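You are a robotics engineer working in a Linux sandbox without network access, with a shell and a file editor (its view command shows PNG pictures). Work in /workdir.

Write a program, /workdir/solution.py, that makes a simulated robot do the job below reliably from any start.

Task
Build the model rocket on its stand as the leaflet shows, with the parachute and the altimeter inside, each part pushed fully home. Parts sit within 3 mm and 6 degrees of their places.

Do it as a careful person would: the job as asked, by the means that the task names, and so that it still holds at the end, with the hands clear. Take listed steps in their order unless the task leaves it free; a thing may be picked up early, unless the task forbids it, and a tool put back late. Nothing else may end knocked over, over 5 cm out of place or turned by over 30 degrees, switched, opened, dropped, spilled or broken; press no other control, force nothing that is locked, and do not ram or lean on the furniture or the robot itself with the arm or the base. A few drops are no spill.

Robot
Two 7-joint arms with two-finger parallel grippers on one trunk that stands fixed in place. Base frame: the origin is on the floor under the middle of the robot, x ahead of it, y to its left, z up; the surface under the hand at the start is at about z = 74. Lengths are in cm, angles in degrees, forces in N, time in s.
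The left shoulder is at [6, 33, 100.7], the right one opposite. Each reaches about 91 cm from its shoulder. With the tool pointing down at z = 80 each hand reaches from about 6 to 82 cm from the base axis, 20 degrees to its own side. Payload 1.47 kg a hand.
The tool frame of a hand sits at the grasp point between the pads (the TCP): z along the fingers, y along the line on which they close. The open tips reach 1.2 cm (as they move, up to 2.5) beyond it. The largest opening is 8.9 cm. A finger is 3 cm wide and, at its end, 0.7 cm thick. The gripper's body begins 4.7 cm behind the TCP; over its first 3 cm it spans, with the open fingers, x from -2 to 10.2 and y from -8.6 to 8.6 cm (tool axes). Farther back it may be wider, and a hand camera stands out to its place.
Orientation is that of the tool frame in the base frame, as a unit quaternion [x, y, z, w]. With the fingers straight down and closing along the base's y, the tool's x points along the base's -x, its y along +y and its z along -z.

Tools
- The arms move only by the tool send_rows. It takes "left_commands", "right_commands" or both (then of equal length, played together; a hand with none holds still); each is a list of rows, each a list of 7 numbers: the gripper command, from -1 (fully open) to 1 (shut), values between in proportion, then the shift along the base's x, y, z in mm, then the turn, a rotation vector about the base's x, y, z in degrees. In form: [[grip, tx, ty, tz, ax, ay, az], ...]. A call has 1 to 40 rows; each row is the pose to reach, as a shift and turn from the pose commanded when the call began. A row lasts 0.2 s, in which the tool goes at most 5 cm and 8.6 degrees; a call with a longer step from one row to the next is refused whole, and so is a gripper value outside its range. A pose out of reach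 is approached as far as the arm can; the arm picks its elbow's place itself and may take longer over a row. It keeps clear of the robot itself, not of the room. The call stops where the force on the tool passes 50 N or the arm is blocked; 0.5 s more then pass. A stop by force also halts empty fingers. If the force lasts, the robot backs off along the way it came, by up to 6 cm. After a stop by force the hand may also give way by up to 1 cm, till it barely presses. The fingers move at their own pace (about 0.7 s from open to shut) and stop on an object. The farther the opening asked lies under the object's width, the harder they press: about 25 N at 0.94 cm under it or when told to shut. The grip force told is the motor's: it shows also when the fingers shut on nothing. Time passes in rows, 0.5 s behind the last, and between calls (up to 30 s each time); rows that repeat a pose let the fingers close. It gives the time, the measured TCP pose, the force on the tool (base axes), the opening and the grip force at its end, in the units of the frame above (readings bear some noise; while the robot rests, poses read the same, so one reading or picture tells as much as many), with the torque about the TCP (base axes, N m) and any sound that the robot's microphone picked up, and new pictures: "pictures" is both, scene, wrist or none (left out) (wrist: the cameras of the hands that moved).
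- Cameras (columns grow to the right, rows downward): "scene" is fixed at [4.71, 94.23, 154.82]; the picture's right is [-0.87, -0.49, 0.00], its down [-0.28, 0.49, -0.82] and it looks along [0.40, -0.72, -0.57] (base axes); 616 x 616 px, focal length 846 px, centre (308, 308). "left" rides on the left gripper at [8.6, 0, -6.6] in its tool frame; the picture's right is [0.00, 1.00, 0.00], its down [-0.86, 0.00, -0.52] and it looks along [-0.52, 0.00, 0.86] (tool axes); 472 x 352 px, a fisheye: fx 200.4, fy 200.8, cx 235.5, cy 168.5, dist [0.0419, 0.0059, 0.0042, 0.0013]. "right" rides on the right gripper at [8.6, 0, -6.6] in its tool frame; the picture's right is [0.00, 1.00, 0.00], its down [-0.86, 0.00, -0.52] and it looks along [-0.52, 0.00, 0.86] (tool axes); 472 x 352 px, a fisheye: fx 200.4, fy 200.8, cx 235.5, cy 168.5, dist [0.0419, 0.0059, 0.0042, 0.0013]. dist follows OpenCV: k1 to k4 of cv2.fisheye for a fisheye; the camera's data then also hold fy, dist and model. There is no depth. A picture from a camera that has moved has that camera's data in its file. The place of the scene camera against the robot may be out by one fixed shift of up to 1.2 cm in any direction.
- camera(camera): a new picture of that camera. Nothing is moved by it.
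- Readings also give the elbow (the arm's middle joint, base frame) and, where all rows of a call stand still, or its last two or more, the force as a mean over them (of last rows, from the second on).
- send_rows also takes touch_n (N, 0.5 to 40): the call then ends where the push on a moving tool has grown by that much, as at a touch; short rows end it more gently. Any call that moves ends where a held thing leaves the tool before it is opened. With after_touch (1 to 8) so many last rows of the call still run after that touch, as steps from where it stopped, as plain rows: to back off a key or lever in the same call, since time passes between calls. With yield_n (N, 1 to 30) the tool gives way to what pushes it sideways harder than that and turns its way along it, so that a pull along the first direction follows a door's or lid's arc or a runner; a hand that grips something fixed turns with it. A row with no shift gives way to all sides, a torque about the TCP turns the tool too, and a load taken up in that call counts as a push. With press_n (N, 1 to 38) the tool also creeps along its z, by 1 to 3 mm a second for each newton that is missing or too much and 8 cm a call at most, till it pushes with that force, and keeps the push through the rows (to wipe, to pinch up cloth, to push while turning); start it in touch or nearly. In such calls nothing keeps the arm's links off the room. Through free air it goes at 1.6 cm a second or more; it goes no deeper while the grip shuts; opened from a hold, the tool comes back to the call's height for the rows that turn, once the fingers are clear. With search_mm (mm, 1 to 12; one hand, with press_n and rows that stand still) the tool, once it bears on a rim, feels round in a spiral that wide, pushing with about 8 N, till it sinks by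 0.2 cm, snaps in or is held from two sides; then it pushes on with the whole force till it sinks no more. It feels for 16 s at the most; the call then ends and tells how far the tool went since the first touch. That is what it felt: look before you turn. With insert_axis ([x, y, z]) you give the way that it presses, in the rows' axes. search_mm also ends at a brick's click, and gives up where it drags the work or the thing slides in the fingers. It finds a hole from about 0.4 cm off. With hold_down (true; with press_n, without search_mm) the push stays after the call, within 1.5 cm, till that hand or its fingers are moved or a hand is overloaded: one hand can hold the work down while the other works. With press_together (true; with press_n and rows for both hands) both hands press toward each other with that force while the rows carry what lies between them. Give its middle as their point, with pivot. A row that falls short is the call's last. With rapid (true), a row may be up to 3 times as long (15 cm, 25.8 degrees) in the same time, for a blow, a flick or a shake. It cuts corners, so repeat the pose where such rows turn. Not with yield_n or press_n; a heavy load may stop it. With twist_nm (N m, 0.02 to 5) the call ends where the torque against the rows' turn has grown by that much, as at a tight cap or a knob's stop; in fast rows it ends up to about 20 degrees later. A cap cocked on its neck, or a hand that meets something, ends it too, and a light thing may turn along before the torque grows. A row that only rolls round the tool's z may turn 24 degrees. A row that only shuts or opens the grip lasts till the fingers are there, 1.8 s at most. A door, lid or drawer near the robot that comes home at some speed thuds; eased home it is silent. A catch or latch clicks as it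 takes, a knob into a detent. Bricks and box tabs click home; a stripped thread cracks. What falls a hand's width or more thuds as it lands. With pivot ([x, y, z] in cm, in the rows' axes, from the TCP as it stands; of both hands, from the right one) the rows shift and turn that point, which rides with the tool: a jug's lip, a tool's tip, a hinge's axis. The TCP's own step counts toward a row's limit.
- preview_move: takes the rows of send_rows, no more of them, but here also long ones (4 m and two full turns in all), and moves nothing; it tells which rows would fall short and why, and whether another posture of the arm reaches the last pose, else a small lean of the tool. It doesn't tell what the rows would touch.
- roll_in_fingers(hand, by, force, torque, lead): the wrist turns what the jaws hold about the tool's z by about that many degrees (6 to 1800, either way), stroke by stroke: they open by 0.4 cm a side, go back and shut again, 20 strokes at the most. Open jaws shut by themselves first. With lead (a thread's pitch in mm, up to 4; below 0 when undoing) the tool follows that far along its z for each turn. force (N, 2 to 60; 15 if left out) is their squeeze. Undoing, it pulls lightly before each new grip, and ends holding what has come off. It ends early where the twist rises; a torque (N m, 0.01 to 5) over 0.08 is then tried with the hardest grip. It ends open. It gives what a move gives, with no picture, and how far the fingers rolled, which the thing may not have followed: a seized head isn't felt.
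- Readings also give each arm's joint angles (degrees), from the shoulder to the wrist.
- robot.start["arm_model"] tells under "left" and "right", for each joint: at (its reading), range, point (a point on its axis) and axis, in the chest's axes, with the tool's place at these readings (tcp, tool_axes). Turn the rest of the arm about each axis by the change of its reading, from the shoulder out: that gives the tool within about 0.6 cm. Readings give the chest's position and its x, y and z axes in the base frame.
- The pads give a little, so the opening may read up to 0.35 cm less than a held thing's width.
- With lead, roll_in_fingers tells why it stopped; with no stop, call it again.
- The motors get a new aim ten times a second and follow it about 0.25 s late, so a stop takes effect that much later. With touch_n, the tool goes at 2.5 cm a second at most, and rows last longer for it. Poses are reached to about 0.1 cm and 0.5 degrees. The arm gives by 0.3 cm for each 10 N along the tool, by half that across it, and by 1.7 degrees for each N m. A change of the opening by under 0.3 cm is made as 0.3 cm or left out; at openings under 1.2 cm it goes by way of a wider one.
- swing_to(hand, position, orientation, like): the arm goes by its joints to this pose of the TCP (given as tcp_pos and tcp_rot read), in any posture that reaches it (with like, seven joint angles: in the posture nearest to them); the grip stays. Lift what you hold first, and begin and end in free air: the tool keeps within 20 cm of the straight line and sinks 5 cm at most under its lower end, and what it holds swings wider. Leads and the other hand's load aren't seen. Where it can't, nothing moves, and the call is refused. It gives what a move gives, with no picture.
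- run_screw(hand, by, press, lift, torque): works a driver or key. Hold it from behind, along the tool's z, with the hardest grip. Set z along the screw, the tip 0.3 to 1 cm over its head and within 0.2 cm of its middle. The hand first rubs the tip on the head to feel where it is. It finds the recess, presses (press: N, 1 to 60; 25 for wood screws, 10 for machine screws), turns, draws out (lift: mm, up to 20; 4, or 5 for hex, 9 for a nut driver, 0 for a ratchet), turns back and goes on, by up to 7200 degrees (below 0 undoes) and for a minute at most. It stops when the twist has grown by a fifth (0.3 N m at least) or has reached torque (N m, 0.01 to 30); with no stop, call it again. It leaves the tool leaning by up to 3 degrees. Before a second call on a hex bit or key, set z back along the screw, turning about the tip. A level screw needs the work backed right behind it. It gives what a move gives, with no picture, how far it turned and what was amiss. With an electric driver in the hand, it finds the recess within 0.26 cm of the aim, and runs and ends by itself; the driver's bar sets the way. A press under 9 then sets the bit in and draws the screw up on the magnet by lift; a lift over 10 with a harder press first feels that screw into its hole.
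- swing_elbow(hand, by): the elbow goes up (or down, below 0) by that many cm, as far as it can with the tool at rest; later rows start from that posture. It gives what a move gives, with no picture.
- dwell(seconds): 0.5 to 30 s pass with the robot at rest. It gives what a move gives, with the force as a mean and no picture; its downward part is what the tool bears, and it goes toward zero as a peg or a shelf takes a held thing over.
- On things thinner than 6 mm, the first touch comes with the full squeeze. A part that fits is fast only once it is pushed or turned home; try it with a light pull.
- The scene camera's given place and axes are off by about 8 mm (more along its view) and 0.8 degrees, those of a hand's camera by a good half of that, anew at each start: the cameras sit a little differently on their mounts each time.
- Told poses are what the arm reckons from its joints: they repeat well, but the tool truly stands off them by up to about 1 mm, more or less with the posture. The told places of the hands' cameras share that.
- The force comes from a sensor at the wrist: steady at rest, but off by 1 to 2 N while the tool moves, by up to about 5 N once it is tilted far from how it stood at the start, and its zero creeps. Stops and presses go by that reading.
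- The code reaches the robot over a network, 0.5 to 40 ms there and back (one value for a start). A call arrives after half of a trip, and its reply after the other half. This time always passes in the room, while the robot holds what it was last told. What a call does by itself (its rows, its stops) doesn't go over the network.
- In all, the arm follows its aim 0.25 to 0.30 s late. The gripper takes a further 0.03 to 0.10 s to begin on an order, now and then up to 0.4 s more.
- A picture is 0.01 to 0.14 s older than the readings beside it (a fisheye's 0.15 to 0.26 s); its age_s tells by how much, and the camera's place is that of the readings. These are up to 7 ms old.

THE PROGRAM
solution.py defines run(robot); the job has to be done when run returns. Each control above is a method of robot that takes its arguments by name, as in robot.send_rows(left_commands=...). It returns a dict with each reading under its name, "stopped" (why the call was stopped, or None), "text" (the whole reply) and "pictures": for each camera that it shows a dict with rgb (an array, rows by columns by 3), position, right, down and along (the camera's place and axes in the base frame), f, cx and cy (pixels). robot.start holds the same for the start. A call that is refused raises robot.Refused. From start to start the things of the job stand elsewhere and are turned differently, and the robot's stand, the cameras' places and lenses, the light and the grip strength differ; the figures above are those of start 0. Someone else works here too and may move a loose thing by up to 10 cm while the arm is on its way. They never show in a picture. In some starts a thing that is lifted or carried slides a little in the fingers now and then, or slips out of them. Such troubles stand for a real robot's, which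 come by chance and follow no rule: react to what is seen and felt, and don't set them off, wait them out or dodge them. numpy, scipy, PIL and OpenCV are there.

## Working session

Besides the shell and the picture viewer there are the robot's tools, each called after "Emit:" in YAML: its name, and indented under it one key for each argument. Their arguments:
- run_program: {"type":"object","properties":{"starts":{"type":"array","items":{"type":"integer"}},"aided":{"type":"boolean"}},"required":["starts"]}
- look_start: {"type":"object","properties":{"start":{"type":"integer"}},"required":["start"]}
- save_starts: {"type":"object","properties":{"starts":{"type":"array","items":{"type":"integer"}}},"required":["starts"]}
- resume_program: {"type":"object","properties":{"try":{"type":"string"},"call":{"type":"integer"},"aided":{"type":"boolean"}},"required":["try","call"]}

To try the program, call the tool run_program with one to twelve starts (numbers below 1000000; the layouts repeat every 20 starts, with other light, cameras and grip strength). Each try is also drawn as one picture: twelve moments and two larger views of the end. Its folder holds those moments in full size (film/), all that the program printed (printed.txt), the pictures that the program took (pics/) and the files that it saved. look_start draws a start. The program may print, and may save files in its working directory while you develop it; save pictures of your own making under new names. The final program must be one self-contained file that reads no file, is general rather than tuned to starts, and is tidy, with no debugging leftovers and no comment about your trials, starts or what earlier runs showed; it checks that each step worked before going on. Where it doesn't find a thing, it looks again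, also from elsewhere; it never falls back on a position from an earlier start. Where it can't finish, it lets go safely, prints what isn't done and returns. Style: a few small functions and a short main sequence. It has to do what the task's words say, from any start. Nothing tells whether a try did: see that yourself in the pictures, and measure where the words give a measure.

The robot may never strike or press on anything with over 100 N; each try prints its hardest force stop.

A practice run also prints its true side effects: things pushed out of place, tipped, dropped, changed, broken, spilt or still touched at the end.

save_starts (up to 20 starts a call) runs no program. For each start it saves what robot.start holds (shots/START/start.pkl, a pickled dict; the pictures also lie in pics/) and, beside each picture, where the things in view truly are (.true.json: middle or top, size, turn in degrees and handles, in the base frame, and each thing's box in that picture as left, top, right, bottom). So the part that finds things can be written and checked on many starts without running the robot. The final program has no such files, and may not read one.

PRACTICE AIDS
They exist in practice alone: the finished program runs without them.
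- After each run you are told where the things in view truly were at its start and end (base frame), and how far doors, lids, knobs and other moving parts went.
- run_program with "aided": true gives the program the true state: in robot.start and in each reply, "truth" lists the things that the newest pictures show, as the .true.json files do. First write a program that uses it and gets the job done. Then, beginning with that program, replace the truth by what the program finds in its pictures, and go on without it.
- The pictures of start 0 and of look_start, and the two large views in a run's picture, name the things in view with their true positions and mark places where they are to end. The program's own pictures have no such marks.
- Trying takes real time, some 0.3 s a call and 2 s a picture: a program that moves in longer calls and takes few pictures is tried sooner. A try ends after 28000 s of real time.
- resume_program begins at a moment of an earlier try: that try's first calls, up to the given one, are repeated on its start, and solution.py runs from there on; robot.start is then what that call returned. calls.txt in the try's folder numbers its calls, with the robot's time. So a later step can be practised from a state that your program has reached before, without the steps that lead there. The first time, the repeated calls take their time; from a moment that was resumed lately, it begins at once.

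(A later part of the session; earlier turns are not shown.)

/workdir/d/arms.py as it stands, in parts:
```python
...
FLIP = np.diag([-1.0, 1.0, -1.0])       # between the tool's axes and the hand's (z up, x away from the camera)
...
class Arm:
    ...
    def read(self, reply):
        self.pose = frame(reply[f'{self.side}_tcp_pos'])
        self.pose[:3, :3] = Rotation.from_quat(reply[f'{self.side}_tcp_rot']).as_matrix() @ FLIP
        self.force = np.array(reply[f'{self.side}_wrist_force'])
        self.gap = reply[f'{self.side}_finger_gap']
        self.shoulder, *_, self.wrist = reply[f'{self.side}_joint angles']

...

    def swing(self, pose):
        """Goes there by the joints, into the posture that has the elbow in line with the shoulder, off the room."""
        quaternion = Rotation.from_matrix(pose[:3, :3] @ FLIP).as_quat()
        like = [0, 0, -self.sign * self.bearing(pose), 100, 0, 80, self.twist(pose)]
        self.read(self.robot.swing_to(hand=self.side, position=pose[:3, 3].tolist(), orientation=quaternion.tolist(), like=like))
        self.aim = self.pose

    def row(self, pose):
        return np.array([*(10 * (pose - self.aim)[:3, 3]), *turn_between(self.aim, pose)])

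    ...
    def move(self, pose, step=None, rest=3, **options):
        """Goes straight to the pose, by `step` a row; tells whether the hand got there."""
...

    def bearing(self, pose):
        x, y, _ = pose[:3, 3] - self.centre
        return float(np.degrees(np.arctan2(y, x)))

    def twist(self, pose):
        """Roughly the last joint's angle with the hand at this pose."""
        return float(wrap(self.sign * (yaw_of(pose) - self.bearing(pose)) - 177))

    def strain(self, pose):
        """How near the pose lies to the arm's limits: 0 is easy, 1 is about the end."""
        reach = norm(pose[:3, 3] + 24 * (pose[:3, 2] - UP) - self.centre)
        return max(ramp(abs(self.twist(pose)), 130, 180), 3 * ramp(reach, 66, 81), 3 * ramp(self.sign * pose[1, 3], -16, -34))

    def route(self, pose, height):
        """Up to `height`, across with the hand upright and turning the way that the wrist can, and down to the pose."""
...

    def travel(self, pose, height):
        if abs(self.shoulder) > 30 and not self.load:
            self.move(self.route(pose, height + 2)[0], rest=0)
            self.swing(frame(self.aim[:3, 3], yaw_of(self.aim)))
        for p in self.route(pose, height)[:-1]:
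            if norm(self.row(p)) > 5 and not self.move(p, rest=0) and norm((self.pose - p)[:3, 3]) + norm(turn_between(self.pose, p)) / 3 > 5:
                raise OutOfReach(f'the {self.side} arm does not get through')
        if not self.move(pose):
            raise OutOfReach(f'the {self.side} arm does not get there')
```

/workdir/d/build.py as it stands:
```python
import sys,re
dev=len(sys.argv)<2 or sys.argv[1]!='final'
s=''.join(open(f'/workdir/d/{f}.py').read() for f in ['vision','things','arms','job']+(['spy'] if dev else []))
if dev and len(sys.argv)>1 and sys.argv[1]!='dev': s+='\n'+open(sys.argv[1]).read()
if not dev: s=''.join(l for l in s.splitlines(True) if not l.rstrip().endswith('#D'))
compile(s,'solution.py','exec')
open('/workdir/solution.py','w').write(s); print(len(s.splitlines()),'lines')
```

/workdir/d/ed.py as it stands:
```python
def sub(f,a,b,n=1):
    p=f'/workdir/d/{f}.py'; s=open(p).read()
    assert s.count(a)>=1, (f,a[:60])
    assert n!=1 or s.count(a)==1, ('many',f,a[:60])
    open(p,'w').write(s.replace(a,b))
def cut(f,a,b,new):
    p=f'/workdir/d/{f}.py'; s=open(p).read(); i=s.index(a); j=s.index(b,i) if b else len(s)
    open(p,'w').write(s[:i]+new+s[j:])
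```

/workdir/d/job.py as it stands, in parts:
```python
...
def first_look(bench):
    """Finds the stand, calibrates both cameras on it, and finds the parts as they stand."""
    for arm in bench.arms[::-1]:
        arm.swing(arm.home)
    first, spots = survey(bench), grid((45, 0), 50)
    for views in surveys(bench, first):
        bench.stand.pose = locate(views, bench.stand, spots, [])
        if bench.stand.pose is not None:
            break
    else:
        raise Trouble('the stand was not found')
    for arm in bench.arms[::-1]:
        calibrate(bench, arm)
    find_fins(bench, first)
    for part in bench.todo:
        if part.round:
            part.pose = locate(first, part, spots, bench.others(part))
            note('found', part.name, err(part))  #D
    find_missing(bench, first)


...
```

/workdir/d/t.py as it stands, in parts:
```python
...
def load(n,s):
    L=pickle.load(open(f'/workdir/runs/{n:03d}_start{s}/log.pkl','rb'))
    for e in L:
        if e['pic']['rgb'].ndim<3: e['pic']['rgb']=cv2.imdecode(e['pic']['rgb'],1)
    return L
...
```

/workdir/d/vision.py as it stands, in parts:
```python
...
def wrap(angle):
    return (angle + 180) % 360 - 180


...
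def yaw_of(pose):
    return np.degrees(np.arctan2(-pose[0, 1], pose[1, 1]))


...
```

Emit:
run_program:
  starts: [2,4,7]
  aided: true

```text
start 2: the program ran to its end; ended at 740 s after 502 calls; force stops 0; side effects: none; picture: runs/022_start2/film.png
truly, at the start (base frame, cm): rocket fin middle [40.3, 19.7, 77.3], turned 3.0 degrees; rocket fin middle [40.5, 15.2, 77.3], turned 3.0 degrees; rocket fin middle [40.8, 10.7, 77.3], turned 3.0 degrees; white body tube middle [53.8, 17.0, 78.5], turned 5.0 degrees; packed parachute middle [23.7, -2.2, 76.4], turned 126.0 degrees; blue coupler middle [55.0, -11.3, 75.7], turned -21.0 degrees; rocket altimeter middle [45.4, 27.3, 75.7], turned -119.0 degrees; clear payload tube middle [55.9, 7.3, 76.8], turned 168.0 degrees; red nose cone middle [29.2, 21.5, 77.8], turned -5.0 degrees; folded teal t-shirt middle [38.8, 49.8, 77.1], turned -89.0 degrees; rocket tail middle [43.1, -1.0, 79.0], turned -90.0 degrees; folded teal t-shirt middle [39.1, 50.2, 75.0], turned -91.0 degrees; fin holder middle [40.4, 15.2, 74.9], turned -87.0 degrees
truly, at the end (base frame, cm): rocket fin middle [40.5, -5.3, 78.2], turned -118.0 degrees; rocket fin middle [40.2, 3.1, 78.2], turned 122.0 degrees; rocket fin middle [47.6, -0.9, 78.2], turned 2.0 degrees; white body tube middle [42.8, -1.0, 85.3], turned -9.0 degrees; blue coupler middle [42.8, -1.0, 90.3], turned -18.0 degrees; rocket altimeter middle [42.7, -1.0, 92.7], turned -133.0 degrees; clear payload tube middle [42.8, -1.0, 93.8], turned 168.0 degrees; red nose cone middle [42.8, -1.0, 99.2], turned -39.0 degrees; folded teal t-shirt middle [38.8, 49.8, 77.1], turned -89.0 degrees; folded teal t-shirt middle [39.1, 50.2, 75.0], turned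 -91.0 degrees
Trouble: the parachute is not where it was
The rocket is built.

start 4: the program ran to its end; ended at 669 s after 465 calls; force stops 0; side effects: none; picture: runs/022_start4/film.png
truly, at the start (base frame, cm): rocket fin middle [48.1, 17.7, 77.3], turned -27.0 degrees; rocket fin middle [46.0, 13.7, 77.3], turned -27.0 degrees; rocket fin middle [44.0, 9.7, 77.3], turned -27.0 degrees; white body tube middle [38.9, -38.7, 78.5], turned -8.0 degrees; packed parachute middle [53.6, -22.1, 76.4], turned 65.0 degrees; blue coupler middle [28.0, -22.5, 75.7], turned -114.0 degrees; rocket altimeter middle [48.7, -10.9, 75.7], turned 152.0 degrees; clear payload tube middle [30.5, -5.0, 76.8], turned 70.0 degrees; red nose cone middle [56.4, -5.9, 77.8], turned 44.0 degrees; rocket tail middle [43.1, -6.0, 79.0], turned -90.0 degrees; fin holder middle [45.9, 13.7, 74.9], turned -117.0 degrees; rocket leaflet middle [72.1, -10.2, 87.3], turned -89.0 degrees; folded teal t-shirt middle [38.8, 44.8, 77.1], turned -89.0 degrees
truly, at the end (base frame, cm): rocket fin middle [40.4, -10.2, 78.2], turned -119.0 degrees; rocket fin middle [40.3, -1.9, 78.2], turned 121.0 degrees; rocket fin middle [47.6, -6.0, 78.2], turned 1.0 degrees; white body tube middle [42.8, -6.1, 85.3], turned 15.0 degrees; packed parachute middle [43.0, -6.2, 85.2], turned 86.0 degrees; blue coupler middle [42.7, -6.1, 90.3], turned -84.0 degrees; rocket altimeter middle [42.8, -6.0, 92.7], turned 73.0 degrees; clear payload tube middle [42.7, -6.1, 93.8], turned 67.0 degrees; red nose cone middle [42.7, -6.1, 99.2], turned 42.0 degrees; folded teal t-shirt middle [38.8, 44.8, 77.1], turned -89.0 degrees; folded teal t-shirt middle [39.1, 45.2, 75.0], turned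 -91.0 degrees
The rocket is built.

start 7: the program ran to its end; ended at 1107 s after 765 calls; force stops 0; side effects: none; picture: runs/022_start7/film.png
truly, at the start (base frame, cm): rocket fin middle [28.9, 8.3, 77.3], turned 2.0 degrees; rocket fin middle [29.0, 3.8, 77.3], turned 2.0 degrees; rocket fin middle [29.1, -0.7, 77.3], turned 2.0 degrees; white body tube middle [44.2, -34.5, 78.5], turned 120.0 degrees; packed parachute middle [31.1, -10.0, 76.4], turned 28.0 degrees; blue coupler middle [49.8, -13.4, 75.7], turned -159.0 degrees; rocket altimeter middle [56.7, 22.3, 75.7], turned 112.0 degrees; clear payload tube middle [28.5, -30.5, 76.8], turned -78.0 degrees; red nose cone middle [44.0, 6.7, 77.8], turned -174.0 degrees; rocket tail middle [43.1, -11.0, 79.0], turned -90.0 degrees; folded teal t-shirt middle [38.8, 39.8, 77.1], turned -89.0 degrees; fin holder middle [28.9, 3.7, 74.9], turned -88.0 degrees; folded teal t-shirt middle [39.1, 40.2, 75.0], turned -91.0 degrees; rocket leaflet middle [70.3, -10.6, 87.3], turned -83.0 degrees
truly, at the end (base frame, cm): rocket fin middle [40.4, -15.2, 78.2], turned -120.0 degrees; rocket fin middle [40.5, -6.8, 78.2], turned 120.0 degrees; rocket fin middle [47.7, -11.1, 78.2], turned 0.0 degrees; white body tube middle [42.8, -11.0, 85.3], turned 136.0 degrees; blue coupler middle [42.8, -11.0, 90.3], turned 174.0 degrees; rocket altimeter middle [42.7, -11.0, 92.7], turned 73.0 degrees; clear payload tube middle [42.8, -11.1, 93.8], turned -101.0 degrees; red nose cone middle [42.7, -11.1, 99.2], turned 154.0 degrees; folded teal t-shirt middle [38.8, 39.8, 77.1], turned -89.0 degrees; folded teal t-shirt middle [39.1, 40.2, 75.0], turned -91.0 degrees
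Trouble: the fin 1 does not go in
Trouble: the fin 2 slipped out of the fingers
The rocket is built.
```

```bash
cd /workdir; python3 -W ignore d/s.py 22 | head -60; for s in 2 4 7; do echo $s; python3 - <<E
import re,numpy as np
L=[l for l in open('/workdir/runs/022_start$s/joints.txt')]
v=np.array([[float(x) for b in re.findall(r'\[(.*?)\]',l) for x in b.split()] for l in L])
r=np.array([' r ' in l for l in L])
print('elbow y',v[r,11].min(),v[~r,11].max(),'j1',v[:,3].min(),v[:,3].max(),'swings',sum('swing' in l or ' travel go' in l and 0 for l in L))
E
grep -c swing_to runs/022_start$s/calls.txt; done; grep -B1 -A1 swing_to runs/022_start4/calls.txt | head -30
```

```text
== 022_start2
 280  44  parache left | confirm parachute 0.00 [0. 0. 0.] err [0.63 9.09 0. ] true [23.0, -11.3, 76.4] tilt 0/0
 280  44  parache left | TROUBLE the parachute is not where it was
 327  56  parache left | seek parachute err [-0.18 0.1 0. ] true [23.0, -11.3, 76.4] tilt 0/0
 502  81  nose ce left | END []
== 022_start4
 465  70  nose c right | END []
== 022_start7
 125  28  fin 1 1 left | touch [ 0. 0. -1.28]
 183  29  fin 1 1 left | in hand fin 1 0.28 [-0. 0.03 -0. ] gap 0.41 TRUE [-0.2 -0.03 0.25] tilt 7
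 247  30  fin 1 1 left | in hand fin 1 0.28 [ 0. -0.01 0. ] gap 0.41 TRUE [-0.11 -0. 0.31] tilt 7
 300  30  fin 1 1 left | TROUBLE the fin 1 does not go in
 339  38  fin 1  right | confirm fin 1 0.36 [ 0.02 0.22 -0. ] err [ 0.33 0.08 -0.01] true [55.1, 1.3, 76.5] tilt 0/0
 388  43  fin 2  right | >> ['stopped in row 5 (right hand): the held thing left the tool; the commanded pose is now the measured one']
 388  43  fin 2  right | TROUBLE the fin 2 slipped out of the fingers
 765  95  nose c right | END []
2
elbow y -44.0 35.0 j1 -39.0 47.0 swings 0
7
4
elbow y -37.0 45.0 j1 -58.0 44.0 swings 0
4
7
elbow y -38.0 41.0 j1 -101.0 42.0 swings 0
13
1 2.6 s swing_to
2 4.7 s swing_to
3 6.3 s send_rows
--
60 87.4 s send_rows
61 89.1 s swing_to
62 91.2 s send_rows
--
79 116.0 s send_rows
80 118.4 s swing_to
81 121.2 s send_rows
```

```bash
cd /workdir; f() { sed 's/\. / /g; s/\.\]/]/g; s/  */ /g' | cut -c1-120; }; grep -B2 -A2 " swing " runs/022_start7/joints.txt | head -0; python3 - <<'E'
import re,numpy as np
for s in (2,4,7):
    L=[l for l in open(f'/workdir/runs/022_start{s}/joints.txt')]
    C={int(l.split()[0]) for l in open(f'/workdir/runs/022_start{s}/calls.txt') if 'swing_to' in l}
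    print(s)
    for i,l in enumerate(L):
        if int(l.split()[0]) in C and i>2:
            g=lambda l:re.sub(r' +',' ',l.replace('.',''))[:75].strip()
            print(g(L[i-1]),'->',g(l)[4:60])
E
sed -n '/^ 11[0-9] /,/^ 305 /p' runs/022_start7/out.txt | grep -v "      z" | cut -c1-170
```

```text
2
47 r [ 43 7 107] [ 32 13 17 85 -4 83 140] [ 15 -26 128] travel park go look ->  [ 43 7 107] [ 13 16 42 84 -11 84 144] [ 17 -27 128] tra
70 l [38 -1 89] [ 32 5 14 124 -1 51 107] [ 12 28 130] travel go look calibr ->  [38 -1 89] [ 32 5 14 124 -1 51 107] [ 12 28 130] travel
75 l [43 -9 89] [ 33 22 18 102 -8 57 144] [ 18 23 126] travel go look look_ ->  [43 -9 89] [ 31 22 21 102 -9 57 145] [ 18 24 126] trave
317 r [ 21 -10 98] [ 39 -42 14 149 10 72 -104] [ -7 -42 126] travel go look -> r [ 21 -10 98] [ 47 -41 7 149 5 72 -99] [ -5 -44 126] tr
432 l [ 42 -4 101] [ 31 8 15 101 -2 72 -53] [ 13 27 129] travel go take pic -> l [ 42 -4 101] [ 8 10 41 100 -7 72 -49] [ 15 28 129] tra
4
60 l [39 -2 90] [ 32 7 15 121 -2 53 -42] [ 12 27 129] travel go look calibr ->  [39 -2 90] [-15 15 66 120 -17 55 -31] [ 17 31 128] trav
79 l [44 13 87] [-57 37 91 131 -45 59 -89] [ 20 45 124] travel go look look ->  [44 13 87] [ 22 1 6 134 -0 45 -122] [ 11 30 130] travel
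7
54 l [ 43 -11 89] [ 33 25 20 98 -10 59 -93] [ 19 22 125] travel go look cal ->  [ 43 -11 89] [ 24 27 32 97 -17 60 -89] [ 21 23 125] tra
65 l [36 -7 89] [ 34 11 20 116 -5 53 27] [ 14 26 129] travel go look calibr ->  [36 -7 89] [ -3 20 61 116 -22 56 39] [ 19 29 127] trave
76 l [ 43 -19 89] [ 35 40 29 77 -20 68 155] [ 23 18 120] travel go look loo ->  [ 43 -19 89] [ 39 39 22 77 -15 67 153] [ 22 17 120] tra
110 l [38 13 88] [-35 -23 66 141 27 52 11] [ 1 24 128] travel go take pick -> l [38 13 88] [ 30 -9 2 142 0 48 32] [ 6 33 130] travel g
327 r [ 48 -8 108] [ 32 2 -2 96 0 82 -130] [ 12 -30 130] travel go look sur -> r [ 48 -8 108] [ 10 2 21 96 -1 82 -129] [ 12 -30 130] tr
403 l [ 38 29 108] [ 33 -32 -19 126 -10 85 -142] [ -3 41 128] travel go loo -> l [ 38 29 108] [ 22 -31 -11 126 -6 84 -147] [ -3 38 128]
408 l [ 48 8 108] [ 30 2 0 96 -0 82 -129] [ 11 30 130] travel go look surve -> l [ 48 8 108] [ 1 2 30 96 -1 82 -128] [ 12 30 130] trave
422 r [ 48 -8 108] [ 31 2 0 96 0 82 -129] [ 12 -30 130] travel go look surv -> r [ 48 -8 108] [ 4 2 28 96 -1 82 -128] [ 12 -30 130] tra
539 l [ 40 -15 89] [ 32 29 28 93 -15 61 -57] [ 20 21 124] travel go look se -> l [ 40 -15 89] [ 32 29 28 93 -15 61 -57] [ 20 21 124] tr
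547 l [ 44 -14 107] [ 37 29 22 63 -10 90 -15] [ 19 20 124] travel park best -> l [ 44 -14 107] [ 37 29 22 63 -10 90 -15] [ 19 20 124] t
684 l [ 43 -11 101] [ 40 19 12 86 -4 75 -97] [ 16 23 127] travel go look se -> l [ 43 -11 101] [ 21 22 37 86 -14 76 -91] [ 19 25 126] t
 114  26   178    confirm fin 1 0.88 [0.13 0.01 0.  ] err [ 0.04 -0.02  0.  ] true [29.1, -0.7, 77.3] tilt 0/0
 117  27   182    confirm fin 1 0.79 [-0.12  0.01  0.  ] err [-0.08 -0.02  0.  ] true [29.1, -0.7, 77.3] tilt 0/0
 118  27   184    shut 0.41 [ 0.1 -0.1  0.9]
 123  28   190    in hand fin 1 0.34 [ 0.   -0.03  0.  ] gap 0.41 TRUE [ 0.13 -0.03 -0.05] tilt 0
 123  28   190    axis 0.70 [0.01 0.03] -0.18 [0.0]
 125  28   196    touch [ 0.    0.   -1.28] [ 0.2 -0.4  0.7]
 129  28   204    touch [0.25 0.   0.  ] [ 1.  -0.4  0.6]
 183  29   271    in hand fin 1 0.28 [-0.    0.03 -0.  ] gap 0.41 TRUE [-0.2  -0.03  0.25] tilt 7
 183  29   271    axis 0.71 [-0.02  0.03] 0.41 [0.0]
 185  29   277    touch [0.   0.   0.01] [ 0.  -0.2  0.5]
 189  29   285    touch [ 0.01 -0.    0.  ] [0.9 0.  0. ]
 247  30   357    in hand fin 1 0.28 [ 0.   -0.01  0.  ] gap 0.41 TRUE [-0.11 -0.    0.31] tilt 7
 247  30   357    axis 0.72 [-0.05  0.02] 0.12 [0.0]
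 249  30   363    touch [ 0.    0.   -0.01] [-0.2 -0.3  0.8]
 253  30   371    touch [-0.02  0.    0.  ] [ 1.  -0.2  0.3]
 300  30   430 TROUBLE the fin 1 does not go in
 300  30   430 aside fin 1 [52.29  0.48 74.  ] -165.00
 304  30   440    touch [ 0. -0. -0.] [-0.4 -0.3  0.4]
 332  36   483    stock fin 1 0.74 err [ 0.   -0.   -0.01] true [55.1, 1.3, 76.5] tilt 0/0
 332  36   483    stock fin 2 0.50 err [-0.09 -0.04  0.  ] true [29.0, 3.8, 77.3] tilt 0/0
 332  36   483    stock fin 3 0.50 err [-0.13 -0.04  0.  ] true [28.9, 8.3, 77.3] tilt 0/0
 332  36   483    stock body tube 0.61 err [-0.05 -0.16  0.  ] true [44.2, -34.5, 78.5] tilt 0/0
 332  36   483    stock parachute 0.86 err [ 0.08 -0.03  0.  ] true [31.1, -10.0, 76.4] tilt 0/0
 332  36   483    stock coupler 0.78 err [-0.17 -0.06 -0.07] true [38.6, 12.7, 75.8] tilt 0/0
 332  36   483    stock altimeter 0.75 err [-0.11 -0.06 -0.05] true [56.7, 22.3, 75.7] tilt 0/0
 332  36   483    stock clear tube 0.63 err [ 0.03 -0.14  0.  ] true [28.5, -30.5, 76.8] tilt 0/0
 332  36   483    stock nose cone 0.86 err [ 0.05 -0.09  0.08] true [44.0, 6.7, 77.8] tilt 0/0
 333  36   483 grasp fin 1 right yaw -164.94 up 1.00 rel 1.00 cost 0.38 room 5.56
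 336  37   490    confirm fin 1 0.82 [ 0.32 -0.04  0.  ] err [ 0.33  0.   -0.01] true [55.1, 1.3, 76.5] tilt 0/0
 339  38   494    confirm fin 1 0.36 [ 0.02  0.22 -0.  ] err [ 0.33  0.08 -0.01] true [55.1, 1.3, 76.5] tilt 0/0
 340  38   495    shut 0.41 [0.1 0.9 2.7]
 345  39   504    in hand fin 1 0.24 [ 0.   -0.08  0.  ] gap 0.41 TRUE [-0.27 -0.03 -0.08] tilt 0
 345  39   504    axis 0.71 [-0.05  0.  ] -0.64 [0.0]
 347  39   510    touch [0. 0. 0.] [0.  0.1 1. ]
 351  39   517    touch [-0.13 -0.    0.  ] [0.9 0.6 0.3]
 358  39   525 entered fin 1 right 0 [-0.02 -0.02]
 368  39   537 home 0.09 [-1.  -0.9  8. ]
 378  41   550 seated fin 1 0.71 [ 0.21 -0.09 -0.18] err [ 0.2  -0.05  0.  ] true [47.6, -11.1, 78.2] tilt 0/1 [-1.0]
 379  41   550 grasp fin 2 right yaw -178.43 up 1.00 rel 1.00 cost 3.34 room 0.64
 382  42   554    confirm fin 2 0.90 [ 0.32 -0.07  0.  ] err [ 0.23 -0.11  0.  ] true [29.0, 3.8, 77.3] tilt 0/0
 385  43   558    confirm fin 2 0.69 [-0.14 -0.02  0.  ] err [ 0.09 -0.14  0.  ] true [29.0, 3.8, 77.3] tilt 0/0
 386  43   560    shut 0.41 [0.3 0.3 0.1]
 388  43   563    >> send_rows ['stopped in row 5 (right hand): the held thing left the tool; the commanded pose is now the measured one']
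 388  43   563 TROUBLE the fin 2 slipped out of the fingers
 396  45   574 seated fin 2 0.00 [0. 0. 0.] err [-7.14  4.29  0.  ] true [47.6, -11.1, 78.2] tilt 0/1 [-1.0]
 427  51   617    stock fin 3 0.47 err [-0.13  0.06  0.  ] true [28.9, 8.2, 77.3] tilt 0/0
 427  51   617    stock body tube 0.58 err [-0.05 -0.16  0.  ] true [44.2, -34.5, 78.5] tilt 0/0
 427  51   617    stock parachute 0.95 err [ 0.08 -0.03  0.  ] true [31.1, -10.0, 76.4] tilt 0/0
 427  51   617    stock coupler 0.78 err [-0.17 -0.06 -0.07] true [38.6, 12.7, 75.8] tilt 0/0
 427  51   617    stock altimeter 0.71 err [-0.11 -0.06 -0.05] true [56.7, 22.3, 75.7] tilt 0/0
 427  51   617    stock clear tube 0.69 err [ 0.03 -0.14  0.  ] true [28.5, -30.5, 76.8] tilt 0/0
 427  51   617    stock nose cone 0.85 err [ 0.05 -0.09  0.08] true [44.0, 6.7, 77.8] tilt 0/0
 441  55   642 seek fin holder [28.84  3.71 74.8 ] err [-0.13  0.05 -0.1 ] true [28.9, 3.7, 74.9] tilt 0/0
 441  55   642 fins [0.62 0.62 0.   0.   0.12 0.17]
 446  55   652 grasp fin 2 right yaw -178.48 up 1.00 rel 1.00 cost 3.60 room 0.68
 449  56   657    confirm fin 2 0.92 [ 0.28 -0.08  0.  ] err [ 0.21 -0.05  0.  ] true [29.1, 3.7, 77.3] tilt 0/0
 452  57   662    confirm fin 2 0.67 [-0.14 -0.03  0.  ] err [ 0.07 -0.07  0.  ] true [29.1, 3.7, 77.3] tilt 0/0
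 453  57   663    shut 0.41 [0.2 1.1 0.4]
 458  58   672    in hand fin 2 0.40 [-0.    0.02  0.  ] gap 0.41 TRUE [-0.   -0.    0.06] tilt 0
 458  58   672    axis 0.69 [-0.01  0.01] -1.39 [-1.0]
 460  58   678    touch [0.   0.   0.06] [0.2 0.2 1. ]
 464  58   686    touch [-0.05  0.    0.  ] [-0.1  1.7  0.3]
 473  58   696 entered fin 2 right 0 [-0.02  0.07]
 483  58   708 home 0.12 [-2.  -1.2  9.6]
 493  60   720 seated fin 2 0.73 [ 0.07 -0.12  0.13] err [0.02 0.02 0.  ] true [40.5, -6.8, 78.2] tilt 0/1 [-1.0]
 497  60   725 grasp fin 3 left yaw -178.48 up 1.00 rel 1.00 cost 1.97 room 1.27
 501  61   731    confirm fin 3 0.80 [ 0.16 -0.12  0.  ] err [0.04 0.04 0.  ] true [28.9, 8.1, 77.3] tilt 0/0
 504  62   736    confirm fin 3 0.85 [-0.18  0.01  0.  ] err [-0.14 -0.    0.  ] true [28.9, 8.1, 77.3] tilt 0/0
 505  62   737    shut 0.41 [-0.4 -0.3  0.3]
 511  63   746    in hand fin 3 0.30 [ 0.   -0.08 -0.  ] gap 0.41 TRUE [ 0.12  0.06 -0.04] tilt 1
 511  63   746    axis 0.68 [-0.04  0.  ] -1.18 [-1.0]
 513  63   752    touch [0.   0.   0.04] [-0.3  0.   0.3]
 517  63   761    touch [ 0.25 -0.    0.  ] [-1.2 -0.7  0.2]
 525  63   770 entered fin 3 left 0 [-0.04  0.02]
 535  63   782 home 0.11 [-1.4  1.3  7.6]
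 546  65   794 seated fin 3 0.70 [0.1  0.09 0.05] err [-0.2  -0.02  0.  ] true [40.3, -15.2, 78.2] tilt 0/1 [-1.0]
 551  65   802 grasp body tube right yaw -63.17 up 1.00 rel 1.00 cost 0.09 room 6.10
 554  66   805    confirm body tube 0.72 [-0.01 -0.08  0.  ] err [ 0.03 -0.13  0.  ] true [44.2, -34.5, 78.5] tilt 0/0
 557  67   810    confirm body tube 0.73 [-0.06 -0.01  0.  ] err [ 0.07 -0.18  0.  ] true [44.2, -34.5, 78.5] tilt 0/0
 558  67   812    shut 4.27 [0.2 0.7 0.3]
 563  67   823    touch [0.   0.   0.03] [0.1 0.6 0. ]
 565  68   824    in hand body tube 0.60 [-0.05  0.06 -0.  ] gap 4.27 TRUE [ 0.13 -0.04 -0.05] tilt 1
 573  68   834 entered body tube right 0 [-0.06  0.04]
 577  68   839 home -0.01 [-3.3 -2.1 12.3]
 586  70   850 seated body tube 0.81 [ 0.02 -0.04  0.01] err [ 0.08 -0.1   0.  ] true [42.8, -11.0, 85.3] tilt 0/0 [0.0]
 587  70   850 grasp parachute right yaw -61.53 up 1.00 rel 1.00 cost 0.17 room 2.57
 590  71   854    confirm parachute 0.98 [0.06 0.08 0.  ] err [-0.03 -0.01  0.  ] true [31.1, -10.0, 76.4] tilt 0/0
 593  72   857    confirm parachute 0.94 [0.08 0.01 0.  ] err [-0.08  0.06  0.  ] true [31.1, -10.0, 76.4] tilt 0/0
 594  72   859    shut 3.29 [0.4 0.8 0.5]
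 599  72   870    touch [0.   0.   0.01] [0.2 0.8 0.5]
 601  73   871    in hand parachute 0.73 [ 0.02  0.01 -0.  ] gap 3.29 TRUE [-0.05  0.04  0.03] tilt 0
 601  73   871    mouth 0.55 [-0.04  0.01]
 607  73   879 entered parachute right 0 [ 0.03 -0.  ]
 619  75   892 seated parachute 0.53 [ 0.32 -0.09 -0.09] err [-0.22  0.    0.  ] true [43.1, -11.1, 85.2] tilt 0/0 [0.0]
 620  75   892 grasp coupler right yaw -30.00 up 1.00 rel 1.00 cost 0.27 room 2.44
 623  76   898    confirm coupler 0.99 [-0.22 -0.04  0.  ] err [ 0.04 -0.13 -0.06] true [38.6, 12.7, 75.8] tilt 0/0
 626  77   901    confirm coupler 0.92 [-0.04  0.01  0.  ] err [ 0.07 -0.16 -0.06] true [38.6, 12.7, 75.8] tilt 0/0
 627  77   903    shut 4.27 [0.1 0.4 0.1]
 632  77   915    touch [ 0.    0.   -0.01] [0.5 0.6 0.7]
 634  78   916    in hand coupler 0.86 [-0.04 -0.01  0.  ] gap 4.27 TRUE [ 0.13  0.01 -0.01] tilt 0
 634  78   916    mouth 0.44 [-0.07 -0.01]
 640  78   924 entered coupler right 0 [0.03 0.01]
 643  78   927 home 0.01 [-2.8 -1.  13.9]
 652  80   938 seated coupler 0.87 [-0.05 -0.04 -0.03] err [ 0.08 -0.1   0.03] true [42.8, -11.0, 90.3] tilt 0/0 [0.0]
 656  80   943 grasp altimeter left yaw 45.16 up 1.00 rel 1.00 cost 0.22 room 8.69
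 659  81   947    confirm altimeter 0.91 [-0.01  0.01  0.  ] err [-0.09 -0.06 -0.05] true [56.7, 22.3, 75.7] tilt 0/0
 662  82   951    confirm altimeter 0.82 [-0.07 -0.    0.  ] err [-0.07  0.01 -0.05] true [56.7, 22.3, 75.7] tilt 0/0
 663  82   953    shut 2.21 [-0.1  0.3  0.1]
 668  82   966    touch [0.   0.   0.02] [-0.3  0.2  0.4]
 670  83   968    in hand altimeter 0.84 [ 0.04 -0.02  0.  ] gap 2.21 TRUE [0.04 0.03 0.07] tilt 0
 670  83   968    mouth 0.81 [0.06 0.01]
 678  83   978 entered altimeter left 0 [-0.01 -0.05]
 680  83   980 home -0.00 [-0.2  1.1  7.3]
 691  85   993 seated altimeter 0.55 [-0.03  0.01  0.12] err [-0.05 -0.01 -0.05] true [42.7, -11.0, 92.7] tilt 0/0 [0.0]
 695  85  1000 grasp clear tube right yaw -48.06 up 1.00 rel 1.00 cost 0.28 room 8.87
 698  86  1006    confirm clear tube 0.76 [-0.06 -0.04  0.  ] err [ 0.1  -0.15  0.  ] true [28.5, -30.5, 76.8] tilt 0/0
 701  87  1010    confirm clear tube 0.80 [-0.05 -0.04  0.  ] err [ 0.16 -0.14  0.  ] true [28.5, -30.5, 76.8] tilt 0/0
 702  87  1012    shut 4.20 [0.5 0.4 0.5]
 707  87  1025    touch [ 0.    0.   -0.04] [0.6 0.2 1. ]
 709  88  1026    in hand clear tube 0.61 [0.06 0.08 0.  ] gap 4.20 TRUE [ 0.19 -0.    0.04] tilt 0
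 709  88  1026    mouth 0.45 [-0.08  0.06]
 717  88  1036 entered clear tube right 0 [0.08 0.06]
 720  88  1040 home -0.04 [-2.9 -1.2 13.2]
 729  90  1052 seated clear tube 0.81 [-0.05 -0.09  0.03] err [0.08 0.   0.  ] true [42.8, -11.1, 93.8] tilt 0/0 [0.0]
 730  90  1052 grasp nose cone right yaw -74.25 up 1.00 rel 1.00 cost 0.18 room 4.85
 733  91  1057    confirm nose cone 0.99 [-0.   -0.01  0.  ] err [ 0.06 -0.09  0.08] true [44.0, 6.7, 77.8] tilt 0/0
 736  92  1063    confirm nose cone 0.95 [ 0. -0.  0.] err [ 0.06 -0.09  0.08] true [44.0, 6.7, 77.8] tilt 0/0
 737  92  1064    shut 4.20 [0.3 0.6 0.2]
 742  92  1076    touch [ 0.    0.   -0.02] [0.4 0.2 0.6]
 744  93  1078    in hand nose cone 0.82 [-0.01 -0.1   0.  ] gap 4.20 TRUE [ 0.06 -0.02  0.01] tilt 0
 744  93  1078    mouth 0.53 [-0.14  0.04]
 750  93  1086 entered nose cone right 0 [ 0.   -0.05]
 754  93  1090 home 0.03 [-2.5 -1.  16.6]
 763  95  1103 seated nose cone 0.88 [-0.08 -0.11  0.05] err [0.18 0.   0.02] true [42.7, -11.1, 99.2] tilt 0/0 [0.0]
 765  95  1107 END []
```

```bash
cd /workdir; python3 - <<'E'
import sys; sys.path.insert(0,'d')
from ed import *
sub('arms',"self.shoulder, *_, self.wrist = reply[f'{self.side}_joint angles']","self.joints = list(reply[f'{self.side}_joint angles'])\n        self.wrist = self.joints[6]")
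cut('arms',"    def swing(self, pose):","    def row(self",'''    def swing(self, pose, like):
        """Goes there by the joints, into a posture like this one."""
        quaternion = Rotation.from_matrix(pose[:3, :3] @ FLIP).as_quat()
        self.read(self.robot.swing_to(hand=self.side, position=pose[:3, 3].tolist(), orientation=quaternion.tolist(), like=like))
        self.aim = self.pose

''')
cut('arms',"    def bearing(self, pose):","    def strain(",'''    def twist(self, pose):
        """Roughly the last joint's angle with the hand at this pose."""
        x, y, _ = pose[:3, 3] - self.centre
        return wrap(self.sign * (yaw_of(pose) - np.degrees(np.arctan2(y, x))) - 177)

''')
cut('arms',"    def travel(self, pose, height):","        for p in self.route(pose, height)[:-1]",'''    def travel(self, pose, height):
        """Follows the route; first the elbow, which strays toward the walls over time, is brought back in."""
        if abs(self.joints[0]) > 20 and not self.load:
            self.move(self.route(pose, height + 2)[0], rest=0)
            first, second, third, *rest = self.joints
            self.swing(self.aim, [0, second, first + third, *rest])
''')
sub('job',"arm.swing(arm.home)","arm.swing(arm.home, [-10, -15, 0, 100, 0, 94, -130])")
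E
python3 d/build.py
cat > d/j.py <<'E'
import re,sys,glob,pickle,numpy as np
from scipy.spatial.transform import Rotation as R
M=pickle.load(open(sorted(glob.glob('/workdir/shots/*/start.pkl'))[0],'rb'))['arm_model']
def fk(side,q):
    m=M[side]; p=np.array(m['tcp'])
    for k in range(6,-1,-1):
        c=np.array(m['point'][k]); p=c+R.from_rotvec(np.array(m['axis'][k])*(q[k]-m['at'][k]),degrees=True).apply(p-c)
    return p
for d in sorted(glob.glob(f'/workdir/runs/{int(sys.argv[1]):03d}_start*')):
    L=[l for l in open(d+'/joints.txt')]
    C={int(l.split()[0]) for l in open(d+'/calls.txt') if 'swing_to' in l}
    v=np.array([[float(x) for b in re.findall(r'\[(.*?)\]',l) for x in b.split()] for l in L]); r=np.array([' r ' in l for l in L])
    dev=[]
    for i,l in enumerate(L):
        if int(l.split()[0]) in C and i>2 and r[i]==r[i-1]:
            side='right' if r[i] else 'left'; a,b=v[i-1,3:10],v[i,3:10]
            e=fk(side,(a+b)/2)-(fk(side,a)+fk(side,b))/2; dev.append([*e,a[0],b[0]])
            if len(sys.argv)>2: print(v[i,:3],a,b,e.round(1))
    dev=np.array(dev)
    print(d[14:],'elbow y',v[r,11].min(),v[~r,11].max(),'j1',v[:,3].min(),v[:,3].max(),'swings',len(C),'dev',abs(dev[:,:3]).max(0).round(1),'after',dev[:,4].min(),dev[:,4].max())
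E
python3 d/j.py 22
```

```text
1100 lines
022_start2 elbow y -44.0 35.0 j1 -39.0 47.0 swings 7 dev [0.  0.1 0.3] after 8.0 47.0
022_start4 elbow y -37.0 45.0 j1 -58.0 44.0 swings 4 dev [4.5 1.7 8.1] after -15.0 22.0
022_start7 elbow y -38.0 41.0 j1 -101.0 42.0 swings 13 dev [0.4 0.7 2.8] after -3.0 39.0
```

Emit:
run_program:
  starts: [0,1,3]
  aided: true

```text
start 0: the program ran to its end; ended at 322 s after 220 calls; force stops 0; side effects: pressed on wall store east with the arm or base; picture: runs/023_start0/film.png
truly, at the start (base frame, cm): rocket fin middle [54.6, 33.1, 77.3], turned -1.0 degrees; rocket fin middle [54.5, 28.6, 77.3], turned -1.0 degrees; rocket fin middle [54.5, 24.1, 77.3], turned -1.0 degrees; white body tube middle [64.9, 8.5, 78.5], turned 90.0 degrees; packed parachute middle [57.6, -4.2, 76.4], turned -96.0 degrees; blue coupler middle [41.5, -1.3, 75.7], turned 0.0 degrees; rocket altimeter middle [59.5, 11.6, 75.7], turned 178.0 degrees; clear payload tube middle [53.8, -16.8, 76.8], turned -74.0 degrees; red nose cone middle [47.5, 15.7, 77.8], turned -16.0 degrees; rocket tail middle [53.1, 4.0, 79.0], turned -90.0 degrees; fin holder middle [54.4, 28.7, 74.9], turned -91.0 degrees; folded teal t-shirt middle [48.8, 54.8, 77.1], turned -89.0 degrees; folded teal t-shirt middle [49.1, 55.2, 75.0], turned -91.0 degrees; rocket leaflet middle [83.7, -1.8, 87.3], turned -85.0 degrees
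truly, at the end (base frame, cm): rocket fin middle [54.6, 33.1, 77.3], turned -1.0 degrees; rocket fin middle [54.5, 28.6, 77.3], turned -1.0 degrees; rocket fin middle [54.5, 24.1, 77.3], turned -1.0 degrees; white body tube middle [64.9, 8.5, 78.5], turned 90.0 degrees; packed parachute middle [57.6, -4.2, 76.4], turned -96.0 degrees; blue coupler middle [41.5, -1.3, 75.7], turned 0.0 degrees; rocket altimeter middle [59.5, 11.6, 75.7], turned 178.0 degrees; clear payload tube middle [53.8, -16.8, 76.8], turned -74.0 degrees; red nose cone middle [47.5, 15.7, 77.8], turned -16.0 degrees; folded teal t-shirt middle [48.8, 54.8, 77.1], turned -89.0 degrees; folded teal t-shirt middle [49.1, 55.2, 75.0], turned -91.0 degrees; fin holder middle [54.4, 28.7, 74.9], turned -91.0 degrees
Trouble: the right arm met something
Trouble: the right arm met something
Trouble: the right arm met something
Trouble: the right arm met something
Not fitted: fin 1, fin 2, fin 3, body tube, parachute, coupler, altimeter, clear tube, nose cone

start 1: the program ran to its end; ended at 670 s after 474 calls; force stops 0; side effects: none; picture: runs/023_start1/film.png
truly, at the start (base frame, cm): rocket fin middle [45.3, 26.0, 77.3], turned 32.0 degrees; rocket fin middle [47.7, 22.2, 77.3], turned 32.0 degrees; rocket fin middle [50.0, 18.4, 77.3], turned 32.0 degrees; white body tube middle [53.4, -11.0, 78.5], turned 125.0 degrees; packed parachute middle [31.2, -14.7, 76.4], turned 115.0 degrees; blue coupler middle [43.2, -6.1, 75.7], turned 55.0 degrees; rocket altimeter middle [58.7, 22.2, 75.7], turned 157.0 degrees; clear payload tube middle [64.8, -19.7, 76.8], turned -107.0 degrees; red nose cone middle [57.1, 5.5, 77.8], turned -6.0 degrees; rocket tail middle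 [43.1, 4.0, 79.0], turned -90.0 degrees; rocket leaflet middle [73.3, 7.9, 87.3], turned -84.0 degrees; fin holder middle [47.6, 22.1, 74.9], turned -58.0 degrees
truly, at the end (base frame, cm): rocket fin middle [40.2, -0.1, 78.2], turned -121.0 degrees; rocket fin middle [40.5, 8.3, 78.2], turned 119.0 degrees; rocket fin middle [47.6, 3.9, 78.2], turned -1.0 degrees; white body tube middle [42.8, 4.0, 85.3], turned 134.0 degrees; blue coupler middle [42.8, 4.0, 90.3], turned 86.0 degrees; rocket altimeter middle [42.8, 4.0, 92.7], turned 126.0 degrees; clear payload tube middle [42.7, 3.9, 93.8], turned -98.0 degrees; red nose cone middle [42.7, 3.9, 99.2], turned -18.0 degrees; folded teal t-shirt middle [38.8, 54.8, 77.1], turned -89.0 degrees; folded teal t-shirt middle [39.1, 55.2, 75.0], turned -91.0 degrees
The rocket is built.

start 3: the program ran to its end; ended at 690 s after 478 calls; force stops 0; side effects: none; picture: runs/023_start3/film.png
truly, at the start (base frame, cm): rocket fin middle [35.1, 16.4, 77.3], turned 9.0 degrees; rocket fin middle [35.8, 12.0, 77.3], turned 9.0 degrees; rocket fin middle [36.6, 7.6, 77.3], turned 9.0 degrees; white body tube middle [43.3, -23.3, 78.5], turned 64.0 degrees; packed parachute middle [32.5, -7.3, 76.4], turned -129.0 degrees; blue coupler middle [55.9, -20.2, 75.7], turned -139.0 degrees; rocket altimeter middle [61.1, -12.0, 75.7], turned 79.0 degrees; clear payload tube middle [32.9, -17.8, 76.8], turned -108.0 degrees; red nose cone middle [59.6, 6.6, 77.8], turned 18.0 degrees; rocket tail middle [48.1, -11.0, 79.0], turned -90.0 degrees; fin holder middle [35.7, 12.0, 74.9], turned -81.0 degrees; folded teal t-shirt middle [43.8, 39.8, 77.1], turned -89.0 degrees; folded teal t-shirt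 middle [44.1, 40.2, 75.0], turned -91.0 degrees; rocket leaflet middle [77.6, -13.2, 87.3], turned -91.0 degrees
truly, at the end (base frame, cm): rocket fin middle [45.3, -15.2, 78.2], turned -120.0 degrees; rocket fin middle [45.3, -6.8, 78.2], turned 120.0 degrees; rocket fin middle [52.6, -11.0, 78.2], turned 0.0 degrees; white body tube middle [47.7, -11.0, 85.3], turned 68.0 degrees; blue coupler middle [47.7, -11.1, 90.3], turned -127.0 degrees; rocket altimeter middle [47.7, -11.1, 92.7], turned 80.0 degrees; clear payload tube middle [47.7, -11.1, 93.8], turned -108.0 degrees; red nose cone middle [47.7, -11.0, 99.2], turned -10.0 degrees; folded teal t-shirt middle [43.8, 39.8, 77.1], turned -89.0 degrees; folded teal t-shirt middle [44.1, 40.2, 75.0], turned -91.0 degrees
The rocket is built.
```

```bash
cd /workdir; python3 d/j.py 23; grep -n ">>" runs/023_start0/out.txt | cut -c1-260 | head -8;  sed 's/\. / /g; s/\.\]/]/g; s/  */ /g' runs/023_start0/joints.txt | grep " r " | awk '$1>40' | cut -c1-110 | head -40
```

```text
023_start0 elbow y -52.0 35.0 j1 -67.0 30.0 swings 21 dev [ 1.8  6.6 16.5] after -9.0 21.0
023_start1 elbow y -34.0 35.0 j1 -28.0 38.0 swings 9 dev [0.2 0.1 0.7] after -3.0 17.0
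023_start3 elbow y -37.0 55.0 j1 -88.0 39.0 swings 18 dev [ 6.7  4.2 10.9] after -56.0 31.0
2:  54  12    80    >> send_rows ['the right upper arm leant on something, up to 89 N', 'hardest press of base, trunk or arm so far: 88 N', 'stops so far: 1', 'stopped in row 9 (right hand): the arm was blocked (upper arm on somethin
4:  55  12    83    >> swing_to ['hardest press of base, trunk or arm so far: 88 N', 'stops so far: 1']
5:  56  12    84    >> swing_to ['hardest press of base, trunk or arm so far: 88 N', 'stops so far: 1']
6:  57  12    86    >> send_rows ['hardest press of base, trunk or arm so far: 88 N', 'stops so far: 1']
7:  58  12    87    >> send_rows ['hardest press of base, trunk or arm so far: 88 N', 'stops so far: 1']
8:  60  13    90    >> send_rows ['hardest press of base, trunk or arm so far: 88 N', 'stops so far: 1']
9:  61  13    92    >> send_rows ['hardest press of base, trunk or arm so far: 88 N', 'stops so far: 1']
10:  63  14    94    >> send_rows ['hardest press of base, trunk or arm so far: 88 N', 'stops so far: 1']
41 r [52 4 96] [ 18 27 28 85 -13 71 56] [ 22 -25 125] travel go look calibrate
43 r [55 8 88] [ 29 39 16 78 -11 65 106] [ 25 -21 120] travel go look calibrate
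44 r [55 8 88] [ 29 39 16 78 -11 65 106] [ 25 -21 120] travel go look calibrate
46 r [55 8 88] [ 29 39 16 78 -11 65 106] [ 25 -21 120] travel go look calibrate
47 r [55 8 88] [ 15 44 37 77 -26 68 114] [ 28 -24 119] travel go look calibrate
48 r [53 12 88] [ 24 44 30 73 -22 68 146] [ 26 -21 119] travel go look calibrate
49 r [52 12 88] [ 24 44 30 73 -22 68 146] [ 26 -21 119] travel go look calibrate
51 r [ 51 11 107] [ 30 39 29 48 -18 96 142] [ 24 -20 121] travel park go look
52 r [ 51 11 107] [ 21 46 56 46 -38 101 148] [ 26 -21 119] travel park go look
53 r [ 47 -14 111] [-55 41 111 95 -38 100 40] [ 20 -45 124] travel park go look
54 r [ 45 -26 114] [-64 58 128 98 -49 117 -18] [ 20 -52 119] travel park go look
55 r [ 44 -40 116] [ -9 -15 -1 101 -0 94 -130] [ 4 -33 130] first_look run <module> _run_code
69 r [ 38 -29 108] [ 3 -30 2 126 2 84 -155] [ -4 -33 129] travel go look survey
70 r [ 38 -29 108] [ 3 -30 2 126 2 84 -155] [ -4 -33 129] travel go look survey
72 r [ 48 -8 108] [ 12 2 19 96 -1 82 -129] [ 11 -30 130] travel go look survey
73 r [ 48 -8 108] [ 12 2 19 96 -1 82 -129] [ 12 -30 130] travel go look survey
75 r [ 45 -10 108] [ 11 -6 18 104 2 81 -56] [ 8 -31 130] travel go look survey
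76 r [ 42 -12 108] [ 6 -13 21 111 5 81 16] [ 4 -31 130] travel go look survey
77 r [ 42 -12 108] [ 6 -13 21 111 5 81 16] [ 4 -31 130] travel go look survey
79 r [47 -4 98] [ 12 7 24 107 -3 66 -43] [ 14 -29 129] travel go look calibrate
80 r [53 4 88] [ 12 33 33 92 -20 61 -99] [ 25 -26 123] travel go look calibrate
81 r [53 4 88] [ 12 33 33 92 -20 61 -99] [ 25 -26 123] travel go look calibrate
83 r [59 1 88] [ 10 39 31 82 -21 65 -106] [ 27 -27 120] travel go look calibrate
84 r [59 1 88] [ 10 39 31 82 -21 65 -106] [ 27 -27 121] travel go look calibrate
86 r [57 0 90] [ 16 32 22 87 -12 64 -49] [ 24 -26 123] travel go look calibrate
87 r [57 0 90] [ 16 32 22 87 -12 64 -50] [ 24 -26 123] travel go look calibrate
89 r [46 0 87] [ 25 16 16 114 -5 51 14] [ 17 -26 128] travel go look calibrate
90 r [46 0 87] [ 25 16 16 114 -5 51 14] [ 17 -26 127] travel go look calibrate
92 r [46 0 89] [ 25 14 16 112 -5 54 13] [ 16 -27 128] travel go look calibrate
93 r [46 0 89] [ 6 17 36 112 -12 55 18] [ 18 -29 128] travel go look calibrate
94 r [53 4 96] [ 17 28 27 84 -13 71 56] [ 22 -25 124] travel go look calibrate
95 r [53 4 96] [ 17 28 28 84 -13 71 56] [ 22 -25 124] travel go look calibrate
97 r [55 8 88] [ 29 40 16 76 -11 66 106] [ 25 -21 120] travel go look calibrate
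98 r [55 8 88] [ 28 40 16 76 -11 66 106] [ 25 -21 120] travel go look calibrate
100 r [55 8 89] [ 29 39 16 76 -11 67 106] [ 25 -21 120] travel go look calibrate
101 r [55 8 89] [ 16 43 37 75 -26 70 114] [ 27 -24 119] travel go look calibrate
102 r [53 12 88] [ 24 44 30 72 -22 69 145] [ 27 -21 118] travel go look calibrate
103 r [53 12 88] [ 24 44 30 72 -22 69 145] [ 27 -21 118] travel go look calibrate
105 r [ 51 10 107] [ 28 39 32 49 -19 96 142] [ 24 -20 121] travel park go look
106 r [ 51 11 107] [ 20 45 55 46 -36 101 148] [ 26 -21 119] travel park go look
```

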